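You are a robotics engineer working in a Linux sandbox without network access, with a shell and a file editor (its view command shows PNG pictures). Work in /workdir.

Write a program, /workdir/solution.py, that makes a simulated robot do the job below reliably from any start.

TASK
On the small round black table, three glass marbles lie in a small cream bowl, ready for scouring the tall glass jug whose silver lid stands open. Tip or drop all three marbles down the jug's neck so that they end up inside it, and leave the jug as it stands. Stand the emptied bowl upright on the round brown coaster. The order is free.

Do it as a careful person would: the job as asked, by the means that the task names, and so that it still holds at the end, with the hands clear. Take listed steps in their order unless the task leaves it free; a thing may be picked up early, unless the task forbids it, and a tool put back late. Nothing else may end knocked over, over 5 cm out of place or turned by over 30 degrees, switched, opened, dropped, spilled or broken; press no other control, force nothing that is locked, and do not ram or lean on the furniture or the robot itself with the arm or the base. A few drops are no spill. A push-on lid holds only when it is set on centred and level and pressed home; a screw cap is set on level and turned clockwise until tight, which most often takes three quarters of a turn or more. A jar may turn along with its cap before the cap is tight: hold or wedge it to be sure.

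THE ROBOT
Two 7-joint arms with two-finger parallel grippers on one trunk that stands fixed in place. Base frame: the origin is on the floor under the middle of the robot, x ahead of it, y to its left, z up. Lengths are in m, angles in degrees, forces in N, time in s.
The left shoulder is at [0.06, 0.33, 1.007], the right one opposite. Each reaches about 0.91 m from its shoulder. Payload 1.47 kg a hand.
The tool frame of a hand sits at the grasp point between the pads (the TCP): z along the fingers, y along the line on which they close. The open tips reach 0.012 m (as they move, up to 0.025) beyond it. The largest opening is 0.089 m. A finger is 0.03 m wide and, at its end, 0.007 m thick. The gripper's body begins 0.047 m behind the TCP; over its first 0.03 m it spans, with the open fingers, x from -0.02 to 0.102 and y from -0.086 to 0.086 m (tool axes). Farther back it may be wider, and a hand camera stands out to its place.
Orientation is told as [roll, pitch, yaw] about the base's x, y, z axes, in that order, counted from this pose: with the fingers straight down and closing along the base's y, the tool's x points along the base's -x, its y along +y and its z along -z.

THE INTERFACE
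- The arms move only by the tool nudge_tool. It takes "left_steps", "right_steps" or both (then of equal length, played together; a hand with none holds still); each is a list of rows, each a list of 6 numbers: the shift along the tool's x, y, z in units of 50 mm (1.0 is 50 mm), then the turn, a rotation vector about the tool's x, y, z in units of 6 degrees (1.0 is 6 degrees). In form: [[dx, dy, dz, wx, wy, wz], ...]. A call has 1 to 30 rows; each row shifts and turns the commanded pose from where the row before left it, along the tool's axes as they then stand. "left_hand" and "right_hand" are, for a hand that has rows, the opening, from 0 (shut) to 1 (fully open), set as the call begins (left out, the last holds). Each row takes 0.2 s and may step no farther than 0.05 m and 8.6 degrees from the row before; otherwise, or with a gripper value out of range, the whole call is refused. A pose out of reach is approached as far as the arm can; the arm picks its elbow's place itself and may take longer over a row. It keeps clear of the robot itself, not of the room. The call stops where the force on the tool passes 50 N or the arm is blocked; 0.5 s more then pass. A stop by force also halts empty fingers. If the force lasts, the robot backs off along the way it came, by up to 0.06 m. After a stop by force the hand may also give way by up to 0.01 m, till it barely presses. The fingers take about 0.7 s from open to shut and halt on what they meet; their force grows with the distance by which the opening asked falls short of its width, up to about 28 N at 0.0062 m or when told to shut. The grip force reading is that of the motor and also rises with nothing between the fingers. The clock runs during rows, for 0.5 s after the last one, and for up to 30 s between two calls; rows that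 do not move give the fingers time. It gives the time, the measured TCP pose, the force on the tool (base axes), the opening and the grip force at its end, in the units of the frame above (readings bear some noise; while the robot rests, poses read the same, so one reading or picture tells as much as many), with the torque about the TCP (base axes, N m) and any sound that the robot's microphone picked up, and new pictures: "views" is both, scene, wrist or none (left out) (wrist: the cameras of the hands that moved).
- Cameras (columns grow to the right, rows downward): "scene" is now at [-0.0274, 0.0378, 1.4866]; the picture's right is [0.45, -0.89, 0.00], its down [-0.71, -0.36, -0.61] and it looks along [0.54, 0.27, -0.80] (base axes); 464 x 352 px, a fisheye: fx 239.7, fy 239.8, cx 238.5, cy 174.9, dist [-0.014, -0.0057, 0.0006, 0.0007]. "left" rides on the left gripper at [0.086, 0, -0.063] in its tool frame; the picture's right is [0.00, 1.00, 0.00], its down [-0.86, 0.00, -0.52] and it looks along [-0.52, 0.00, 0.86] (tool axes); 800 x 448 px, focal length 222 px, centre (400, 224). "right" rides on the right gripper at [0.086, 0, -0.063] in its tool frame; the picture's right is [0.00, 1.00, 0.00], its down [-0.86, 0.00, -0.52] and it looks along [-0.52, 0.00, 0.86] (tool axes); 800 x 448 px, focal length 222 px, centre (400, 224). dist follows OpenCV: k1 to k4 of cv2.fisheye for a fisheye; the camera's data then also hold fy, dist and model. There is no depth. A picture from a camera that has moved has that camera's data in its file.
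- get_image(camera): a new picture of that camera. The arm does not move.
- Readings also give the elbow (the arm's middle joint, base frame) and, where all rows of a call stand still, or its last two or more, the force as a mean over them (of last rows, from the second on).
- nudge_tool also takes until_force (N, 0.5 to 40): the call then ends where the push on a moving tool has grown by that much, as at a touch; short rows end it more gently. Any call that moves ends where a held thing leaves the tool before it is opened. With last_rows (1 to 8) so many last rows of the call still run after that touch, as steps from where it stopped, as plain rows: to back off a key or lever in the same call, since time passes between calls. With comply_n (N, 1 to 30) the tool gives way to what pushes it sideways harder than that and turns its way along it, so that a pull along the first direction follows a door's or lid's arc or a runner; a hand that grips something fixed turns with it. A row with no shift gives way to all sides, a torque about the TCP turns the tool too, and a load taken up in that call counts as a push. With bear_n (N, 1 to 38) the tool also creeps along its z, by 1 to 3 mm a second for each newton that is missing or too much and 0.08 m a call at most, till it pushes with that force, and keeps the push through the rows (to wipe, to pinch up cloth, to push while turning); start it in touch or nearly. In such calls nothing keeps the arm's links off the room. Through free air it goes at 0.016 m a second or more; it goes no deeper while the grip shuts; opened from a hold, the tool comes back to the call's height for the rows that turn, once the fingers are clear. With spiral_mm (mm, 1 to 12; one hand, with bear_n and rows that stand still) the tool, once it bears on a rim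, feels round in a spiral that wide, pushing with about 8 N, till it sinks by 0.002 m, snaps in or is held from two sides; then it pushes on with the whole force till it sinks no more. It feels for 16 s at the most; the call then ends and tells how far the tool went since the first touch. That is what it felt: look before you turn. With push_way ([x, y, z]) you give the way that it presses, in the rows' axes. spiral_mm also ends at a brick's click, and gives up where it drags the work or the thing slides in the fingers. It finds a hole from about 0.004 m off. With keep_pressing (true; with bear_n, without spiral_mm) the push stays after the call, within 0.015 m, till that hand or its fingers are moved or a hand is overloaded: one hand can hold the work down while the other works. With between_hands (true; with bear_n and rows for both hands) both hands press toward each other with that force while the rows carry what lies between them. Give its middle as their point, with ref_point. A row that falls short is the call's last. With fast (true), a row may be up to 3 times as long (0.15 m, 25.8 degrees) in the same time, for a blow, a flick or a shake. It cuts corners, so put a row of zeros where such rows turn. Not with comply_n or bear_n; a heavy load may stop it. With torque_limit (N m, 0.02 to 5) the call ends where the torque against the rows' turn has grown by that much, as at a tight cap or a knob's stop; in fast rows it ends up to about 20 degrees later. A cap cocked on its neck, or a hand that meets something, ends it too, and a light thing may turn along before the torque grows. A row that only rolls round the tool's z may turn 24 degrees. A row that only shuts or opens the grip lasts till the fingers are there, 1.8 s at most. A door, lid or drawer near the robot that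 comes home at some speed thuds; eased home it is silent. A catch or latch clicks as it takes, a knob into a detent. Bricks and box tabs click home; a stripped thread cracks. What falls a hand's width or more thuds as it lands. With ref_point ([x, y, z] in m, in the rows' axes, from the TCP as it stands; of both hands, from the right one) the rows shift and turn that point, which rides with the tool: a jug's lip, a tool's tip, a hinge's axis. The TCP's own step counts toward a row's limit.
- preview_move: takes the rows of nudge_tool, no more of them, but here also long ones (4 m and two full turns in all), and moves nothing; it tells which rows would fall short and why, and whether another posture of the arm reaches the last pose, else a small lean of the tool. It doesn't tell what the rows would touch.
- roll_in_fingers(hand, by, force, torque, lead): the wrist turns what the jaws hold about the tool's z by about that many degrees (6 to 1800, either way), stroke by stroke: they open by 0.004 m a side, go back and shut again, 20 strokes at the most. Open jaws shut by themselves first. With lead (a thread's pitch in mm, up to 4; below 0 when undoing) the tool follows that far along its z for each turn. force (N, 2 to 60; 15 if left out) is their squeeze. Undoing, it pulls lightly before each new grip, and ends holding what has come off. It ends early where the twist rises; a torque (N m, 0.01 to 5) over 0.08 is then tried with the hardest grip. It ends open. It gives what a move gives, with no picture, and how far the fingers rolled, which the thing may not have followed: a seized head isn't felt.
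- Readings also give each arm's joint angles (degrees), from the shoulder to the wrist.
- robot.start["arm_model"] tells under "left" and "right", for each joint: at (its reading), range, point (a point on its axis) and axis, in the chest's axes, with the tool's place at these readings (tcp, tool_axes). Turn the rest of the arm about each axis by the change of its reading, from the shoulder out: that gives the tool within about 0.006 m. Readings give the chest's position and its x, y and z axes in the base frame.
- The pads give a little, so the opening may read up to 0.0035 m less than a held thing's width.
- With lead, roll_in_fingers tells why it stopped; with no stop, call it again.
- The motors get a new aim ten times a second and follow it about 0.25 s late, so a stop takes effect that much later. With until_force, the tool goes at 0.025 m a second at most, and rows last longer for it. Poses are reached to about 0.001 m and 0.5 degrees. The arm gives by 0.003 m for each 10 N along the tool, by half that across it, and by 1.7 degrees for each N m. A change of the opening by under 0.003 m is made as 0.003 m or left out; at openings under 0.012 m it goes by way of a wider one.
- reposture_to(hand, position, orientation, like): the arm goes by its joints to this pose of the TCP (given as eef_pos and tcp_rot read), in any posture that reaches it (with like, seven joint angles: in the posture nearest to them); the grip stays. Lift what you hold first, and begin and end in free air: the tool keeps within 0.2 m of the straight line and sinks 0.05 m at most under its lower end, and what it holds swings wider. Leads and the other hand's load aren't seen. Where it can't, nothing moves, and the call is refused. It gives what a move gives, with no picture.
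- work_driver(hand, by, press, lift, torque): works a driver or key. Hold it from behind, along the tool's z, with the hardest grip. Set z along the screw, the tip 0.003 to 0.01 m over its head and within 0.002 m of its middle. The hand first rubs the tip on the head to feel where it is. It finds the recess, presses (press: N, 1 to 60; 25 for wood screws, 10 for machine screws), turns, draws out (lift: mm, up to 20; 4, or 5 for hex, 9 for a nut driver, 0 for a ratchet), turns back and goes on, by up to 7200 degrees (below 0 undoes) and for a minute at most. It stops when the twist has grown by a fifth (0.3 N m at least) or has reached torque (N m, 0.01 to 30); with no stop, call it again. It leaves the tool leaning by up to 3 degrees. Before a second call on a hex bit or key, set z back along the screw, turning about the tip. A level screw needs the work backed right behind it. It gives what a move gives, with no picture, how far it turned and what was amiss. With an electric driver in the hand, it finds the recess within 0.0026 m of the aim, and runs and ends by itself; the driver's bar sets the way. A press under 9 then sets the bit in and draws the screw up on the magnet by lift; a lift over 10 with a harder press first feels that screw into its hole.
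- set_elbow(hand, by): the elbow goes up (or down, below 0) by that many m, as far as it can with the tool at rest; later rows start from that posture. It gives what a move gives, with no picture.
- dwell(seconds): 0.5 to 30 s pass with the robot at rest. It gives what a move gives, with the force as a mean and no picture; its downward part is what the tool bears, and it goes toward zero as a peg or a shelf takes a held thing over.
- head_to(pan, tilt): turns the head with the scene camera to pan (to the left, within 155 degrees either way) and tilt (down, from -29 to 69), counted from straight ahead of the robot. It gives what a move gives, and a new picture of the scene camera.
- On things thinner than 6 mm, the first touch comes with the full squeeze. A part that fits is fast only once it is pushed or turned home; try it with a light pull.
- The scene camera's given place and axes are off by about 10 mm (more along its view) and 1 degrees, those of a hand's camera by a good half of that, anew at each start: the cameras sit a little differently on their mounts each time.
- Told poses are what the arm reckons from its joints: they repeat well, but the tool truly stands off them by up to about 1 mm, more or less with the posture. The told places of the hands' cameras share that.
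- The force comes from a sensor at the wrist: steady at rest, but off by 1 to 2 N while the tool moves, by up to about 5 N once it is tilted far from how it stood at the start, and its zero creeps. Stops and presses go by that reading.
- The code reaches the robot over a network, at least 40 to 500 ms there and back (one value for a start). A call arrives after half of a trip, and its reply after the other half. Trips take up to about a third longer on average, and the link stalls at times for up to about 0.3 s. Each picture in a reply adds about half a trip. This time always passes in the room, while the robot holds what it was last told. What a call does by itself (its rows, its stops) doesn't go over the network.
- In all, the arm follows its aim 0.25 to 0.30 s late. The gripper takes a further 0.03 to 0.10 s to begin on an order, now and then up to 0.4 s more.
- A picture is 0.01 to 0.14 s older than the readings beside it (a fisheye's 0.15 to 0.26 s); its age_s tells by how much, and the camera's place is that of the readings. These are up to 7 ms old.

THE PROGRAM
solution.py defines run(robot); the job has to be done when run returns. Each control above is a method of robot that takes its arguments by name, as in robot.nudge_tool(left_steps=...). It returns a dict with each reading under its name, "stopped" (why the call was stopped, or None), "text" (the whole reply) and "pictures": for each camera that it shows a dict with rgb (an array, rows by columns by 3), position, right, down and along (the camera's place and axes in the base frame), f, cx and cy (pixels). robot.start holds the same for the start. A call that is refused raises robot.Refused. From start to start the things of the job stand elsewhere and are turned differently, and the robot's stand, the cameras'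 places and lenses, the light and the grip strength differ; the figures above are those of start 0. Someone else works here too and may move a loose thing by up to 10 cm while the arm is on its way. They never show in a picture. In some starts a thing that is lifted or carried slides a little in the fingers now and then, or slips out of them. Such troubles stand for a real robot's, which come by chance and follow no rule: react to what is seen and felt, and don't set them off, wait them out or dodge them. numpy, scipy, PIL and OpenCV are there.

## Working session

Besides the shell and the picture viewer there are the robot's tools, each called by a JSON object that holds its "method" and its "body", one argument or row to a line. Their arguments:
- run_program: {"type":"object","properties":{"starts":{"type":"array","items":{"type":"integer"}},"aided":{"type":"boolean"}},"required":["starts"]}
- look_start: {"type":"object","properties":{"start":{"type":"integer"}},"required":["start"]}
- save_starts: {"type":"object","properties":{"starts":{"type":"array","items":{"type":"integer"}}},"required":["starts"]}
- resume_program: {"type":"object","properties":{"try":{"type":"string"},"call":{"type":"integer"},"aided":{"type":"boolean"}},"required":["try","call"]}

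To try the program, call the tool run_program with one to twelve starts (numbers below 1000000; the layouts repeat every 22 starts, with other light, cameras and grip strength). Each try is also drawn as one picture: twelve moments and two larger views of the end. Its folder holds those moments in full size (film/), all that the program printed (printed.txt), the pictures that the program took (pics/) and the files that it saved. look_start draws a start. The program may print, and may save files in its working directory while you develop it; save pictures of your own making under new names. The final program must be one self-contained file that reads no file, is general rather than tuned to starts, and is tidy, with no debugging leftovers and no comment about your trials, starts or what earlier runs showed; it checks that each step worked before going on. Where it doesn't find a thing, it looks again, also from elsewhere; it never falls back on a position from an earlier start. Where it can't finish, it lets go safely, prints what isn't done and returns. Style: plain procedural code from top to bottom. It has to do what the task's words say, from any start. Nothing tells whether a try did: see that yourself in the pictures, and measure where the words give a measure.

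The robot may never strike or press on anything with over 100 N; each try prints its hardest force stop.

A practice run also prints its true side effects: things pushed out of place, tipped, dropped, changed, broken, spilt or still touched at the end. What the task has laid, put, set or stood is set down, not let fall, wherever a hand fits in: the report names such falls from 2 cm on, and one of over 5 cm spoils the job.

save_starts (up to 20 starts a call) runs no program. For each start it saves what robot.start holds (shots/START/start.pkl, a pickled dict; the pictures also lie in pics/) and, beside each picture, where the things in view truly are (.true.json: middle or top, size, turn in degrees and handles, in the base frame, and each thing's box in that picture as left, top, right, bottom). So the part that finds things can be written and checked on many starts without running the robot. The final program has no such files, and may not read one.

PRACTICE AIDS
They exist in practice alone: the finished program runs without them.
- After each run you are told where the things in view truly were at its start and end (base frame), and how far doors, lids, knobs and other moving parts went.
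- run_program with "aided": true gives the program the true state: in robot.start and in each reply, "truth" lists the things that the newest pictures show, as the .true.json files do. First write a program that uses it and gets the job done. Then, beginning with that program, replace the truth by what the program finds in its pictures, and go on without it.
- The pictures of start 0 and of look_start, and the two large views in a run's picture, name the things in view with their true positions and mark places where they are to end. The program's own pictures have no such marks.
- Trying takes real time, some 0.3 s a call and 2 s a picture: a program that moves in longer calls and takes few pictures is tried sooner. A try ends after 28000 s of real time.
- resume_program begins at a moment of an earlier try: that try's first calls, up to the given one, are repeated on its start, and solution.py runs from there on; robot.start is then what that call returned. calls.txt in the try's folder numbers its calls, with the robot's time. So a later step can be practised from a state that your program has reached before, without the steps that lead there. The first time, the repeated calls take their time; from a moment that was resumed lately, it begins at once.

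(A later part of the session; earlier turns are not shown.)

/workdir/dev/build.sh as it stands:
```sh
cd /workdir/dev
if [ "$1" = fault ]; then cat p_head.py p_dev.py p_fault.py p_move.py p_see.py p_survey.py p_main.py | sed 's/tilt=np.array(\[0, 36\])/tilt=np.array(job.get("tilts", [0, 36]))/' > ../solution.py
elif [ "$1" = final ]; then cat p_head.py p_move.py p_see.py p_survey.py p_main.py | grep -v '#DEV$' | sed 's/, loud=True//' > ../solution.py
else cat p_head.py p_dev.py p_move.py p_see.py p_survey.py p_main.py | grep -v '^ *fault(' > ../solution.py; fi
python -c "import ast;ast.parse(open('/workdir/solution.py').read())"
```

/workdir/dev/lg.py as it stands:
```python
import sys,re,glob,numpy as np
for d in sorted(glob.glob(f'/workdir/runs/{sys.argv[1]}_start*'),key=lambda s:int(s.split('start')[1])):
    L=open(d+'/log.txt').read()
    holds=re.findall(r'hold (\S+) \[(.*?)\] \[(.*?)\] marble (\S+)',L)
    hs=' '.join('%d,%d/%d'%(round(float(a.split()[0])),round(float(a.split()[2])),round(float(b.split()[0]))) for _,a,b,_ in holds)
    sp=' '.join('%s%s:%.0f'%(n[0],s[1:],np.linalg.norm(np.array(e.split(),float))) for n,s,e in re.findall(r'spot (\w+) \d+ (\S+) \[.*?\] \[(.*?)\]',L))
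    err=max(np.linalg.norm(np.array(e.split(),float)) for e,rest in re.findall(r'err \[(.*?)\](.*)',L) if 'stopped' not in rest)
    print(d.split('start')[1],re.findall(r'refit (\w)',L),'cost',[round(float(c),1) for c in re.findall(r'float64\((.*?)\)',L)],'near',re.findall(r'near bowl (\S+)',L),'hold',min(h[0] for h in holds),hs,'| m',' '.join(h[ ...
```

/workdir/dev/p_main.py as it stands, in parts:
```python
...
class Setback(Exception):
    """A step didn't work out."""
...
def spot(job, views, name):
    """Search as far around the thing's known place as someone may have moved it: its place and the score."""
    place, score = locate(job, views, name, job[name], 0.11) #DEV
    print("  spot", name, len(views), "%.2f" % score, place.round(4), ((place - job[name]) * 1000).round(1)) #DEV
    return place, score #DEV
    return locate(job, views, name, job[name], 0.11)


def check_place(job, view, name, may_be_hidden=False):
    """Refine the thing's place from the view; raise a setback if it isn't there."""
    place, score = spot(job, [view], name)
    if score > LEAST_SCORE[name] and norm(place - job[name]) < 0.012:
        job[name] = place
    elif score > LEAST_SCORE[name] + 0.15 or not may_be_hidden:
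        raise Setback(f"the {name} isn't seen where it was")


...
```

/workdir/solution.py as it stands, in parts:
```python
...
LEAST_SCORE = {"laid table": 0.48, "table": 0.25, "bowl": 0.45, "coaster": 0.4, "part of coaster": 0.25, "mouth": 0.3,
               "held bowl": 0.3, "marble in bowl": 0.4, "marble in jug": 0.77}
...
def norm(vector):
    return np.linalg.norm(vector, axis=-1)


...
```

```bash
cd /workdir/dev && sh build.sh final && cp ../solution.py old/final2.py && python lg.py 020 | tr -d "'" | tr -s ' '; grep -h 'first table\|^  table' ../runs/020_start*/log.txt | awk '{printf "%s %s; ", $(NF-1), $NF}'; python e15.py 020 0.0225 0.07 0.75 0.05 3 18 >/dev/null
```

```text
141 [r] cost [20.8, 1.3] near [0.95] hold 0.68 -1,0/0 -3,3/7 -3,4/7 -3,4/7 -4,5/11 -5,6/10 -4,6/10 | m .70 .60 .58 .40 .29 .25 .22 | b.98:0 m.58:3 m.70:0 m.59:0 m.32:90 c.88:1 c.88:1 c.56:0 c.17:4 | touch [1.1] err 2.8 lid [4.6] [marbles [1. 1. 1.] 0.67]
143 [r] cost [0.8, 0.4] near [0.85] hold 0.54 -1,2/-1 -2,2/3 -2,2/3 -2,2/3 -1,2/3 -2,2/3 -2,0/2 | m .59 .66 .64 .30 .27 .28 .28 | b.97:1 m.67:1 m.59:1 m.69:1 m.74:1 c.80:1 c.78:1 c.37:2 c.05:155 | touch [2.2] err 1.8 lid [5.6] [marbles [1. 1. 1.] 0.63]
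144 [l] cost [0.6, 1.7] near [0.99] hold 0.68 -1,0/0 -1,4/-2 -2,4/-1 -2,2/-1 -2,2/-1 -4,5/-1 -2,4/-1 | m .70 .55 .64 .26 .26 .25 .27 | b.99:1 m.54:4 m.66:1 m.61:0 m.22:130 c.90:0 c.88:0 c.48:1 c.14:4 | touch [-1.1] err 2.7 lid [4.2] [marbles [1. 1. 1.] 0.54]
145 [l] cost [0.5, 0.8] near [0.98] hold 0.66 -1,0/0 -1,1/-1 -2,2/-1 -2,3/-1 -5,1/2 -2,4/-2 -2,4/-2 | m .58 .49 .65 .21 .22 .23 .27 | b.98:1 m.72:2 m.37:1 m.70:2 m.32:140 c.79:1 c.78:2 c.32:0 c.10:5 | touch [-1.6] err 1.9 lid [4.8] [marbles [1. 1. 1.] 0.52]
146 [r] cost [1.5, 0.6] near [0.96] hold 0.78 -1,-1/1 -2,0/1 -2,0/1 -2,0/1 -2,0/1 -2,0/2 -2,0/1 | m .55 .42 .44 .17 .18 .19 .22 | b.97:1 m.63:3 m.50:1 m.60:0 m.67:0 c.75:1 c.67:1 c.33:1 c.06:146 | touch [0.4] err 2.1 lid [2.7] [marbles [1. 1. 1.] 0.56]
147 [r] cost [20.8, 0.5] near [0.91] hold 0.48 0,1/1 -1,1/0 -1,1/0 -1,1/0 -4,5/6 -3,5/6 -4,6/6 | m .56 .60 .42 .22 .32 .28 .26 | b.89:0 m.54:4 m.62:1 m.60:1 m.25:94 c.80:1 c.79:0 c.43:1 c.08:149 | touch [-1.9] err 2.6 lid [1.8] [marbles [1. 1. 1.] 0.54]
148 [l] cost [0.4, 1.3] near [0.91] hold 0.57 -2,-1/2 -2,-1/1 -4,-3/4 -5,-3/4 -4,-1/3 -5,-3/4 -4,-2/4 | m .59 .74 .66 .29 .30 .33 .35 | b.95:1 m.76:1 m.70:1 m.67:1 m.18:164 c.87:0 c.88:1 c.47:0 c.14:4 | touch [2.6] err 2.2 lid [3.5] [marbles [1. 1. 1.] 0.62]
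149 [r] cost [1.4, 0.4] near [0.89] hold 0.62 0,1/0 -2,4/5 -2,3/5 -6,3/11 -6,5/11 -6,5/10 -6,4/11 | m .63 .56 .58 .32 .28 .28 .28 | b.91:0 m.66:1 m.62:0 m.58:1 m.29:163 c.81:1 c.81:1 c.51:1 c.08:164 | touch [1.0] err 1.7 lid [5.1] [marbles [1. 1. 1.] 0.63]
150 [l] cost [1.2, 1.7] near [0.97] hold 0.76 -1,1/1 -2,2/2 -2,2/3 -2,2/3 -2,3/2 -3,2/3 -2,2/3 | m .61 .59 .53 .26 .30 .32 .32 | b.98:0 m.64:1 m.64:1 m.67:0 m.26:107 c.87:0 c.81:0 c.44:1 c.11:126 | touch [0.0] err 2.2 lid [3.0] [marbles [1. 1. 1.] 0.62]
151 [l] cost [0.5, 0.8] near [0.96] hold 0.66 -1,1/0 -1,3/1 -1,3/2 -1,4/1 -2,4/0 -2,4/1 -2,6/0 -2,5/1 | m .60 .60 .61 .58 .22 .27 .29 .28 | b.94:1 m.77:2 m.42:6 m.71:6 m.71:1 m.31:161 c.84:0 c.79:1 c.38:1 c.13:5 | touch [-0.4] err 1.5 lid [3.6] [marbles [1. 1. 1.] 0.71]
152 [l] cost [0.6, 1.2] near [0.94] hold 0.56 -1,1/0 -1,2/-1 -1,2/0 -1,2/0 -2,3/-1 -1,3/-1 -1,3/-1 | m .44 .71 .66 .19 .22 .24 .26 | b.92:1 m.77:6 m.73:0 m.71:0 m.18:143 c.88:0 c.86:0 c.41:1 c.10:6 | touch [-0.9] err 1.5 lid [4.0] [marbles [1. 1. 1.] 0.60]
153 [l] cost [0.6, 0.9] near [0.87] hold 0.61 -4,-1/3 -5,3/10 -6,3/10 -5,3/10 -6,4/10 -6,4/10 -5,4/10 | m .58 .57 .63 .31 .27 .28 .29 | b.99:1 m.79:1 m.55:0 m.48:1 m.25:7 c.87:0 c.85:1 c.50:1 c.10:4 | touch [1.4] err 2.2 lid [6.4] [marbles [1. 1. 1.] 0.56]
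] 0.73; 0.563] 0.47; ] 0.72; ] 0.63; ] 0.79; 0.564] 0.60; ] 0.75; 0.558] 0.61; ] 0.79; 0.554] 0.59; ] 0.63; 0.561] 0.61; ] 0.78; 0.551] 0.52; ] 0.61; ] 0.60; ] 0.68; 0.561] 0.66; ] 0.55; 0.573] 0.57; ] 0.76; 0.559] 0.62; ] 0.64; 0.558] 0.63; 
```

View /workdir/dev/a.png

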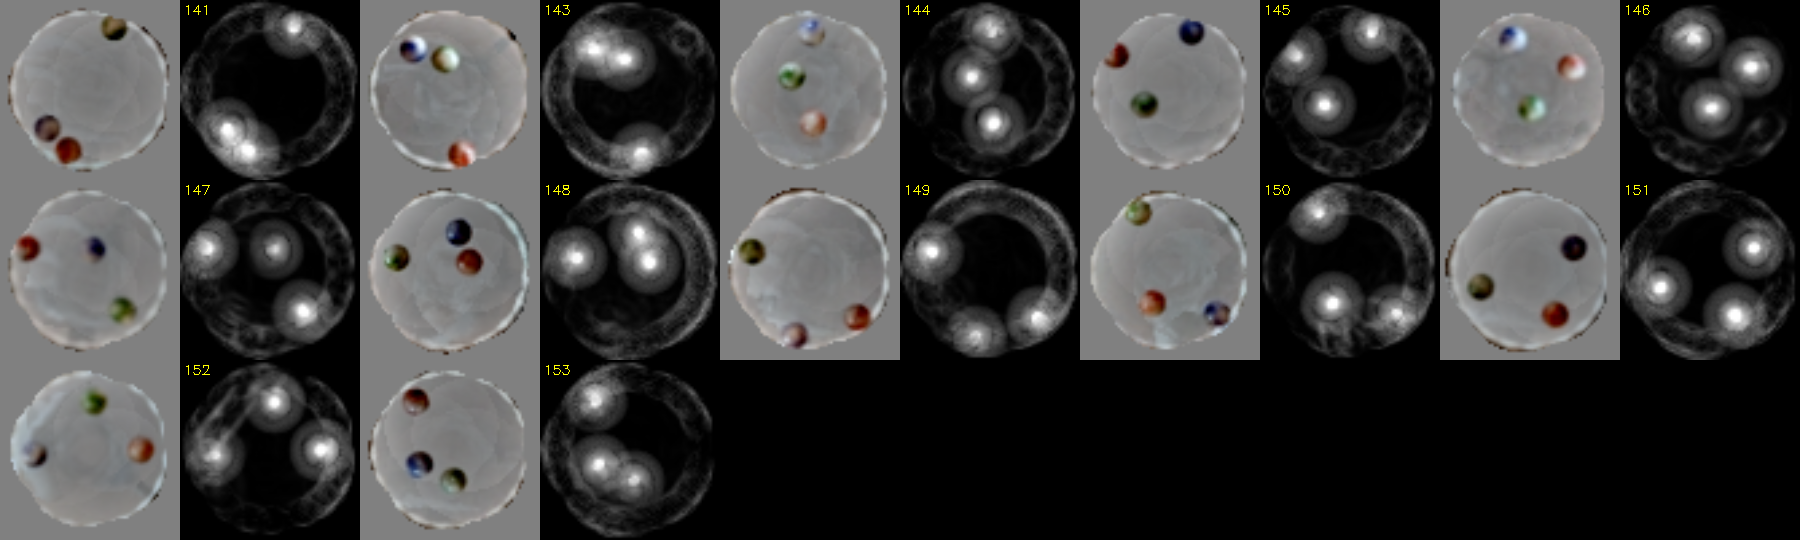

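```bash
cd /workdir/dev && grep -ho 'lid [0-9]* [0-9.]* mount' ../runs/0{08,09,10,11,12,20}_start*/log.txt | awk '{print $3}' | sort -n | awk '{a[NR]=$1} END{print NR, a[1],a[2],a[3],a[4],a[5],a[6],a[int(NR/2)]}'; python - <<'EOF'
def sub(path, old, new, n=1):
    s=open(path).read(); assert s.count(old)==n,(path,old,s.count(old)); open(path,'w').write(s.replace(old,new))
sub('p_main.py','''    """Refine the thing's place from the view; raise a setback if it isn't there."""
    place, score = spot(job, [view], name)
    if score > LEAST_SCORE[name] and norm(place - job[name]) < 0.012:
        job[name] = place
    elif score > LEAST_SCORE[name] + 0.15 or not may_be_hidden:
        raise Setback(f"the {name} isn't seen where it was")
''','''    """Refine the thing's place if the view shows it plainly; raise a setback if it isn't there."""
    place, score = spot(job, [view], name)
    is_there = score > LEAST_SCORE[name] and norm(place - job[name]) < 0.012
    is_plain = score > LEAST_SCORE[name] + 0.15
    if not is_there and (is_plain or not may_be_hidden):
        raise Setback(f"the {name} isn't seen where it was")
    if is_plain:
        job[name] = place
''')
EOF
sh build.sh final && cp ../solution.py old/final3.py && cd .. && awk 'length>120{print FNR": "$0}' solution.py; grep -n 'DEV\|loud\|fault(\|pickle\|open(' solution.py
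```

```text
83 0.3 1.8 1.8 2.2 2.2 2.2 4.7
```

{"method": "run_program", "body": {
  "starts": [220,221,222,223,224,225,226,227,228,229,230]
}}

```text
start 220: the program ran to its end; ended at 117 s after 72 calls; force stops 0; side effects: none; picture: runs/021_start220/film.png
truly, at the start (base frame, m): marble middle [0.438, -0.032, 0.57], turned -43.0 degrees; claret jug middle [0.386, 0.177, 0.705], turned 135.0 degrees; marble middle [0.431, -0.006, 0.57], turned -43.0 degrees; marble middle [0.412, -0.026, 0.57], turned -43.0 degrees; small cream bowl middle [0.427, -0.021, 0.576], turned -43.0 degrees; leather coaster middle [0.578, 0.071, 0.558], turned 52.0 degrees; claret jug lid middle [0.36, 0.203, 0.891], turned to 100.0 degrees (shut 0.0, open 100.0)
truly, at the end (base frame, m): marble middle [0.436, 0.179, 0.573], turned 15.0 degrees; claret jug middle [0.386, 0.177, 0.705], turned 135.0 degrees; marble middle [0.412, 0.212, 0.573], turned -165.0 degrees; marble middle [0.372, 0.173, 0.573], turned -64.0 degrees; small cream bowl middle [0.578, 0.07, 0.582], turned -63.0 degrees; leather coaster middle [0.578, 0.071, 0.558], turned 52.0 degrees; claret jug lid middle [0.36, 0.204, 0.891], turned to 100.0 degrees (shut 0.0, open 100.0)
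truly, parts that move: claret jug lid turns from 0 (shut) to 100 (open) degrees: 100 at the start, 100 to 100 on the way, 100 at the end
Done: the marbles are in the jug and the bowl stands on the coaster.

start 221: the program ran to its end; ended at 121 s after 72 calls; force stops 0; side effects: none; picture: runs/021_start221/film.png
truly, at the start (base frame, m): marble middle [0.398, -0.054, 0.57], turned -48.0 degrees; claret jug middle [0.338, 0.135, 0.705], turned -147.0 degrees; marble middle [0.393, -0.028, 0.57], turned -48.0 degrees; marble middle [0.372, -0.046, 0.57], turned -48.0 degrees; small cream bowl middle [0.388, -0.043, 0.576], turned -48.0 degrees; leather coaster middle [0.525, 0.054, 0.558], turned -45.0 degrees; claret jug lid middle [0.307, 0.114, 0.891], turned to 100.0 degrees (shut 0.0, open 100.0)
truly, at the end (base frame, m): marble middle [0.359, 0.124, 0.573], turned -156.0 degrees; claret jug middle [0.338, 0.135, 0.705], turned -147.0 degrees; marble middle [0.34, 0.102, 0.573], turned -55.0 degrees; marble middle [0.359, 0.094, 0.573], turned 83.0 degrees; small cream bowl middle [0.525, 0.054, 0.582], turned -12.0 degrees; leather coaster middle [0.525, 0.054, 0.558], turned -45.0 degrees; claret jug lid middle [0.307, 0.114, 0.891], turned to 100.0 degrees (shut 0.0, open 100.0)
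truly, parts that move: claret jug lid turns from 0 (shut) to 100 (open) degrees: 100 at the start, 100 to 100 on the way, 100 at the end
Done: the marbles are in the jug and the bowl stands on the coaster.

start 222: the program ran to its end; ended at 135 s after 72 calls; force stops 0; side effects: none; picture: runs/021_start222/film.png
truly, at the start (base frame, m): marble middle [0.48, -0.085, 0.57], turned -85.0 degrees; claret jug middle [0.608, 0.103, 0.705], turned 91.0 degrees; marble middle [0.492, -0.061, 0.57], turned -85.0 degrees; marble middle [0.464, -0.063, 0.57], turned -85.0 degrees; small cream bowl middle [0.479, -0.07, 0.576], turned -85.0 degrees; leather coaster middle [0.66, -0.072, 0.558], turned -118.0 degrees; claret jug lid middle [0.607, 0.14, 0.891], turned to 100.0 degrees (shut 0.0, open 100.0)
truly, at the end (base frame, m): marble middle [0.564, 0.084, 0.573], turned 179.0 degrees; claret jug middle [0.608, 0.103, 0.705], turned 91.0 degrees; marble middle [0.606, 0.137, 0.573], turned 1.0 degrees; marble middle [0.644, 0.079, 0.573], turned 31.0 degrees; small cream bowl middle [0.658, -0.072, 0.582], turned -55.0 degrees; leather coaster middle [0.66, -0.072, 0.558], turned -118.0 degrees; claret jug lid middle [0.607, 0.14, 0.891], turned to 100.0 degrees (shut 0.0, open 100.0)
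truly, parts that move: claret jug lid turns from 0 (shut) to 100 (open) degrees: 100 at the start, 100 to 100 on the way, 100 at the end
Done: the marbles are in the jug and the bowl stands on the coaster.

start 223: the program ran to its end; ended at 112 s after 72 calls; force stops 0; side effects: none; picture: runs/021_start223/film.png
truly, at the start (base frame, m): marble middle [0.447, -0.102, 0.57], turned -48.0 degrees; claret jug middle [0.471, 0.116, 0.705], turned 43.0 degrees; marble middle [0.442, -0.076, 0.57], turned -48.0 degrees; marble middle [0.421, -0.095, 0.57], turned -48.0 degrees; small cream bowl middle [0.437, -0.091, 0.576], turned -48.0 degrees; leather coaster middle [0.533, -0.03, 0.558], turned 125.0 degrees; claret jug lid middle [0.498, 0.141, 0.891], turned to 100.0 degrees (shut 0.0, open 100.0)
truly, at the end (base frame, m): marble middle [0.422, 0.13, 0.573], turned -94.0 degrees; claret jug middle [0.471, 0.115, 0.705], turned 43.0 degrees; marble middle [0.446, 0.089, 0.573], turned -135.0 degrees; marble middle [0.471, 0.078, 0.573], turned 50.0 degrees; small cream bowl middle [0.531, -0.033, 0.582], turned -49.0 degrees; leather coaster middle [0.533, -0.03, 0.558], turned 125.0 degrees; claret jug lid middle [0.498, 0.141, 0.891], turned to 100.0 degrees (shut 0.0, open 100.0)
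truly, parts that move: claret jug lid turns from 0 (shut) to 100 (open) degrees: 100 at the start, 100 to 100 on the way, 100 at the end
Done: the marbles are in the jug and the bowl stands on the coaster.

start 224: the program ran to its end; ended at 109 s after 72 calls; force stops 0; side effects: none; picture: runs/021_start224/film.png
truly, at the start (base frame, m): marble middle [0.514, 0.01, 0.57], turned -45.0 degrees; claret jug middle [0.478, 0.227, 0.705], turned 48.0 degrees; marble middle [0.507, 0.036, 0.57], turned -45.0 degrees; marble middle [0.488, 0.016, 0.57], turned -45.0 degrees; small cream bowl middle [0.503, 0.021, 0.576], turned -45.0 degrees; leather coaster middle [0.655, 0.125, 0.558], turned -19.0 degrees; claret jug lid middle [0.503, 0.255, 0.891], turned to 100.0 degrees (shut 0.0, open 100.0)
truly, at the end (base frame, m): marble middle [0.421, 0.218, 0.573], turned -91.0 degrees; claret jug middle [0.478, 0.227, 0.705], turned 48.0 degrees; marble middle [0.464, 0.191, 0.573], turned -87.0 degrees; small cream bowl middle [0.655, 0.124, 0.582], turned -44.0 degrees; leather coaster middle [0.655, 0.125, 0.558], turned -19.0 degrees; claret jug lid middle [0.503, 0.255, 0.891], turned to 100.0 degrees (shut 0.0, open 100.0)
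truly, parts that move: claret jug lid turns from 0 (shut) to 100 (open) degrees: 100 at the start, 100 to 100 on the way, 100 at the end
Done: the marbles are in the jug and the bowl stands on the coaster.

start 225: the program ran to its end; ended at 125 s after 74 calls; force stops 0; side effects: none; picture: runs/021_start225/film.png
truly, at the start (base frame, m): marble middle [0.411, -0.073, 0.57], turned -48.0 degrees; claret jug middle [0.334, 0.107, 0.705], turned 139.0 degrees; marble middle [0.406, -0.046, 0.57], turned -48.0 degrees; marble middle [0.385, -0.065, 0.57], turned -48.0 degrees; small cream bowl middle [0.401, -0.062, 0.576], turned -48.0 degrees; leather coaster middle [0.513, 0.018, 0.558], turned 71.0 degrees; claret jug lid middle [0.306, 0.131, 0.891], turned to 100.0 degrees (shut 0.0, open 100.0)
truly, at the end (base frame, m): marble middle [0.35, 0.111, 0.573], turned -135.0 degrees; claret jug middle [0.334, 0.107, 0.705], turned 139.0 degrees; marble middle [0.343, 0.137, 0.573], turned 172.0 degrees; small cream bowl middle [0.515, 0.017, 0.582], turned -46.0 degrees; leather coaster middle [0.513, 0.018, 0.558], turned 71.0 degrees; claret jug lid middle [0.306, 0.131, 0.891], turned to 100.0 degrees (shut 0.0, open 100.0)
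truly, parts that move: claret jug lid turns from 0 (shut) to 100 (open) degrees: 100 at the start, 100 to 100 on the way, 100 at the end
Done: the marbles are in the jug and the bowl stands on the coaster.

start 226: the program ran to its end; ended at 138 s after 84 calls; force stops 0; side effects: none; picture: runs/021_start226/film.png
truly, at the start (base frame, m): marble middle [0.489, -0.097, 0.57], turned -39.0 degrees; claret jug middle [0.419, 0.099, 0.705], turned 64.0 degrees; marble middle [0.48, -0.072, 0.57], turned -39.0 degrees; marble middle [0.463, -0.094, 0.57], turned -39.0 degrees; small cream bowl middle [0.478, -0.088, 0.576], turned -39.0 degrees; leather coaster middle [0.611, 0.017, 0.558], turned -12.0 degrees; claret jug lid middle [0.436, 0.132, 0.891], turned to 100.0 degrees (shut 0.0, open 100.0)
truly, at the end (base frame, m): marble middle [0.459, 0.066, 0.573], turned 85.0 degrees; claret jug middle [0.42, 0.099, 0.705], turned 64.0 degrees; marble middle [0.442, 0.045, 0.573], turned 36.0 degrees; marble middle [0.374, 0.086, 0.573], turned 139.0 degrees; small cream bowl middle [0.611, 0.016, 0.582], turned -33.0 degrees; leather coaster middle [0.611, 0.017, 0.558], turned -12.0 degrees; claret jug lid middle [0.436, 0.132, 0.891], turned to 100.0 degrees (shut 0.0, open 100.0)
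truly, parts that move: claret jug lid turns from 0 (shut) to 100 (open) degrees: 100 at the start, 100 to 100 on the way, 100 at the end
Done: the marbles are in the jug and the bowl stands on the coaster.

start 227: the program ran to its end; ended at 128 s after 72 calls; force stops 0; side effects: none; picture: runs/021_start227/film.png
truly, at the start (base frame, m): marble middle [0.476, 0.109, 0.57], turned 141.0 degrees; claret jug middle [0.485, -0.087, 0.705], turned -127.0 degrees; marble middle [0.485, 0.083, 0.57], turned 141.0 degrees; marble middle [0.503, 0.105, 0.57], turned 141.0 degrees; small cream bowl middle [0.488, 0.099, 0.576], turned 141.0 degrees; leather coaster middle [0.345, -0.029, 0.558], turned -161.0 degrees; claret jug lid middle [0.462, -0.117, 0.891], turned to 100.0 degrees (shut 0.0, open 100.0)
truly, at the end (base frame, m): marble middle [0.532, -0.079, 0.573], turned -50.0 degrees; claret jug middle [0.484, -0.087, 0.705], turned -127.0 degrees; marble middle [0.513, -0.037, 0.573], turned 25.0 degrees; marble middle [0.442, -0.081, 0.573], turned 86.0 degrees; small cream bowl middle [0.346, -0.029, 0.582], turned -173.0 degrees; leather coaster middle [0.345, -0.029, 0.558], turned -161.0 degrees; claret jug lid middle [0.462, -0.117, 0.891], turned to 100.0 degrees (shut 0.0, open 100.0)
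truly, parts that move: claret jug lid turns from 0 (shut) to 100 (open) degrees: 100 at the start, 100 to 100 on the way, 100 at the end
Done: the marbles are in the jug and the bowl stands on the coaster.

start 228: the program ran to its end; ended at 166 s after 84 calls; force stops 0; side effects: none; picture: runs/021_start228/film.png
truly, at the start (base frame, m): marble middle [0.481, -0.111, 0.57], turned -45.0 degrees; claret jug middle [0.466, 0.088, 0.705], turned 46.0 degrees; marble middle [0.475, -0.085, 0.57], turned -45.0 degrees; marble middle [0.455, -0.105, 0.57], turned -45.0 degrees; small cream bowl middle [0.471, -0.101, 0.576], turned -45.0 degrees; leather coaster middle [0.632, -0.042, 0.558], turned -153.0 degrees; claret jug lid middle [0.492, 0.114, 0.891], turned to 100.0 degrees (shut 0.0, open 100.0)
truly, at the end (base frame, m): marble middle [0.419, 0.098, 0.573], turned 49.0 degrees; claret jug middle [0.466, 0.088, 0.705], turned 46.0 degrees; marble middle [0.456, 0.087, 0.573], turned 126.0 degrees; small cream bowl middle [0.632, -0.041, 0.582], turned -51.0 degrees; leather coaster middle [0.632, -0.042, 0.558], turned -153.0 degrees; claret jug lid middle [0.492, 0.114, 0.891], turned to 100.0 degrees (shut 0.0, open 100.0)
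truly, parts that move: claret jug lid turns from 0 (shut) to 100 (open) degrees: 100 at the start, 100 to 100 on the way, 100 at the end
Done: the marbles are in the jug and the bowl stands on the coaster.

start 229: the program ran to its end; ended at 120 s after 72 calls; force stops 0; side effects: none; picture: runs/021_start229/film.png
truly, at the start (base frame, m): marble middle [0.548, -0.19, 0.57], turned -49.0 degrees; claret jug middle [0.532, -0.003, 0.705], turned -49.0 degrees; marble middle [0.544, -0.163, 0.57], turned -49.0 degrees; marble middle [0.522, -0.182, 0.57], turned -49.0 degrees; small cream bowl middle [0.538, -0.179, 0.576], turned -49.0 degrees; leather coaster middle [0.723, -0.118, 0.558], turned 126.0 degrees; claret jug lid middle [0.556, -0.031, 0.891], turned to 100.0 degrees (shut 0.0, open 100.0)
truly, at the end (base frame, m): claret jug middle [0.532, -0.004, 0.705], turned -49.0 degrees; marble middle [0.534, -0.022, 0.573], turned 40.0 degrees; marble middle [0.553, 0.042, 0.573], turned -21.0 degrees; small cream bowl middle [0.724, -0.119, 0.582], turned -36.0 degrees; leather coaster middle [0.723, -0.118, 0.558], turned 126.0 degrees; claret jug lid middle [0.556, -0.032, 0.891], turned to 100.0 degrees (shut 0.0, open 100.0)
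truly, parts that move: claret jug lid turns from 0 (shut) to 100 (open) degrees: 100 at the start, 100 to 100 on the way, 100 at the end
Done: the marbles are in the jug and the bowl stands on the coaster.

start 230: the program ran to its end; ended at 124 s after 72 calls; force stops 0; side effects: none; picture: runs/021_start230/film.png
truly, at the start (base frame, m): marble middle [0.485, -0.127, 0.57], turned -46.0 degrees; claret jug middle [0.439, 0.079, 0.705], turned -25.0 degrees; marble middle [0.479, -0.101, 0.57], turned -46.0 degrees; marble middle [0.459, -0.12, 0.57], turned -46.0 degrees; small cream bowl middle [0.474, -0.116, 0.576], turned -46.0 degrees; leather coaster middle [0.58, -0.01, 0.558], turned -133.0 degrees; claret jug lid middle [0.473, 0.064, 0.891], turned to 100.0 degrees (shut 0.0, open 100.0)
truly, at the end (base frame, m): marble middle [0.429, 0.117, 0.573], turned -174.0 degrees; claret jug middle [0.439, 0.079, 0.705], turned -25.0 degrees; marble middle [0.427, 0.035, 0.573], turned -137.0 degrees; marble middle [0.423, 0.077, 0.573], turned -16.0 degrees; small cream bowl middle [0.581, -0.014, 0.582], turned -93.0 degrees; leather coaster middle [0.58, -0.01, 0.558], turned -133.0 degrees; claret jug lid middle [0.473, 0.063, 0.891], turned to 100.0 degrees (shut 0.0, open 100.0)
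truly, parts that move: claret jug lid turns from 0 (shut) to 100 (open) degrees: 100 at the start, 100 to 100 on the way, 100 at the end
Done: the marbles are in the jug and the bowl stands on the coaster.
```

```bash
cd /workdir; ls runs | tail -15; cmp solution.py dev/old/final3.py && echo same; cat dev/e18.py; sed -n 1,80p dev/data.py; ls runs/021_start224 runs/021_start224/pics | head -100
```

```text
020_start150
020_start151
020_start152
020_start153
021_start220
021_start221
021_start222
021_start223
021_start224
021_start225
021_start226
021_start227
021_start228
021_start229
021_start230
same
from data import *
import json
from PIL import Image
def pic(d,n):
    j=json.load(open(f'{d}/pics/{n}.json')); j['rgb']=np.array(Image.open(f'{d}/pics/{n}.png').convert('RGB')); return j
def view_of(job,d,n,width=0.0889):
    p=pic(d,n); hand=n.split('_')[1]
    told=shift(p['position']); told[:3,:3]=np.column_stack([p['right'],p['down'],p['along']])
    cam=shift(CAMERA_PLACE); s=CAMERA_SIGHT/norm(CAMERA_SIGHT); cam[:3,:3]=np.column_stack([Y,np.cross(s,Y),s])
    v=make_view(p,hand,told@inverse(cam)); hide_fingers(job,v,width); return v
if __name__=='__main__':
    d='/workdir/runs/013_start141'; job=new_job()
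    V=[view_of(job,d,n) for n in('003_left','004_right')]
    def score(c,w): return np.mean([thing_score(job,v,'table',c,w) for v in V],0)
    c,s=peak(score,np.array([0.55,0,0.6]),[0.35,0.5,0.2],[0.02]*3,0.016); print(c,s)
    c2,s2=peak(score,np.array([0.575,-0.085,0.575]),[0.04,0.04,0.04],[0.02]*3,0.016); print(c2,s2)
    for z in np.arange(0.36,0.8,0.03):
        c3,s3=peak(score,np.array([0.575,-0.085,z]),[0.2,0.2,0],[0.01,0.01,1e-5],0.016); print(c3.round(3),'%.2f'%s3)
    ims=[crop(job,v,c2,0.4,700,[(c+circle(0.2),(0,0,255)),(c2+circle(0.2),(0,255,0))]) for v in V]
    cv2.imwrite('a.png',mont(ims,2))
import pickle,glob,numpy as np,cv2,time,sys
from common import load
from m1 import mont
exec(open('p_head.py').read())
exec(''.join(l for l in open('p_move.py') if '#DEV' not in l or 'lidscore' in l))
exec(''.join(l for l in open('p_see.py') if '#DEV' not in l or 'lidscore' in l))
def truth_of(ts):
    T={}
    for t in ts:
        c=np.array(t['centre'])
        if t['name']=='claret jug':
            T['lid']=t['yaw']*DEG; T['mouth']=c-0.0135*heading(T['lid']); T['mouth'][2]=0.8565
        if t['name']=='small cream bowl': T['bowl']=c+0.0185*Z; T['bowlc']=c; T['tilt']=t['tilt']
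        if t['name']=='leather coaster': T['coaster']=c+0.002*Z
        if t['name']=='marble': T.setdefault('marbles',[]).append(c)
    return T
def runs(pat): return sorted(glob.glob(f'/workdir/runs/{pat}_start*'),key=lambda s:(s.split('/')[-1][:3],int(s.split('start')[1])))
def shots(d): return pickle.load(open(d+'/shots.pkl','rb'))
def new_job(): return {'mounts':{h:np.zeros(6) for h in HANDS},'table':0.555}
def crop(job,view,c,half,size=300,marks=()):
    u,sc=project(job,view,np.array([c],float)); u=u[0]; k=size/2/(half*sc[0,0])
    M=np.array([[k,0,size/2-k*u[0]],[0,k,size/2-k*u[1]]])
    im=cv2.warpAffine(np.nan_to_num(view['image']*130,nan=128).clip(0,255).astype(np.uint8)[:,:,::-1].copy(),M,(size,size),flags=cv2.INTER_CUBIC)
    for P,col in marks:
        for p in (project(job,view,P)[0]-u)*k+size/2:
            if np.all(abs(p)<5000): cv2.circle(im,tuple(np.round(p).astype(int)),1,col,-1)
    return im
def label(im,t): cv2.putText(im,t,(3,14),0,0.45,(0,255,255),1); return im
runs/021_start224:
calls.txt
film
film.png
pics
printed.txt
solution.py

runs/021_start224/pics:
000_left.json
000_left.png
000_right.json
000_right.png
000_scene.json
000_scene.png
003_left.json
003_left.png
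004_right.json
004_right.png
009_left.json
009_left.png
012_left.json
012_left.png
014_left.json
014_left.png
017_left.json
017_left.png
019_left.json
019_left.png
022_left.json
022_left.png
024_left.json
024_left.png
032_left.json
032_left.png
036_left.json
036_left.png
038_left.json
038_left.png
044_left.json
044_left.png
047_left.json
047_left.png
050_left.json
050_left.png
052_left.json
052_left.png
064_left.json
064_left.png
066_left.json
066_left.png
068_left.json
068_left.png
071_left.json
071_left.png
073_left.json
073_left.png
074_left.json
074_left.png
078_left.json
078_left.png
080_left.json
080_left.png
082_left.json
082_left.png
084_left.json
084_left.png
086_left.json
086_left.png
```

```bash
cd /workdir; for s in 224 225 228 229; do echo == $s; cat runs/021_start$s/printed.txt | head -40; ls runs/021_start$s/pics/*.png | tail -6; done; ls dev | head -100
```

```text
== 224
Done: the marbles are in the jug and the bowl stands on the coaster.
runs/021_start224/pics/074_left.png
runs/021_start224/pics/078_left.png
runs/021_start224/pics/080_left.png
runs/021_start224/pics/082_left.png
runs/021_start224/pics/084_left.png
runs/021_start224/pics/086_left.png
== 225
Done: the marbles are in the jug and the bowl stands on the coaster.
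runs/021_start225/pics/078_left.png
runs/021_start225/pics/082_left.png
runs/021_start225/pics/084_left.png
runs/021_start225/pics/086_left.png
runs/021_start225/pics/088_left.png
runs/021_start225/pics/090_left.png
== 228
Done: the marbles are in the jug and the bowl stands on the coaster.
runs/021_start228/pics/092_right.png
runs/021_start228/pics/095_right.png
runs/021_start228/pics/097_right.png
runs/021_start228/pics/100_right.png
runs/021_start228/pics/102_right.png
runs/021_start228/pics/104_right.png
== 229
Done: the marbles are in the jug and the bowl stands on the coaster.
runs/021_start229/pics/075_right.png
runs/021_start229/pics/079_right.png
runs/021_start229/pics/081_right.png
runs/021_start229/pics/083_right.png
runs/021_start229/pics/085_right.png
runs/021_start229/pics/087_right.png
a.png
b.png
base.py
build.sh
c1.py
c2.py
c3.py
c4.py
c5.py
common.py
data.py
e1.py
e10.py
e11.py
e12.py
e13.py
e13.txt
e14.py
e15.py
e16.py
e17.py
e18.py
e19.npy
e19.py
e2.py
e20.py
e21.py
e22.npy
e22.py
e3.py
e4.py
e5.py
e6.py
e7.py
e8.py
e9.py
geo.py
kin.py
lg.py
m1.py
mc.py
mc1.txt
mc2.txt
mc3.py
mounts.pkl
mounts2.pkl
old
p_aided.py
p_dev.py
p_fault.py
p_head.py
p_main.py
p_move.py
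p_see.py
p_survey.py
study.py
summ.py
t1.py
t2.py
t3.py
v.py
x0.npy
```

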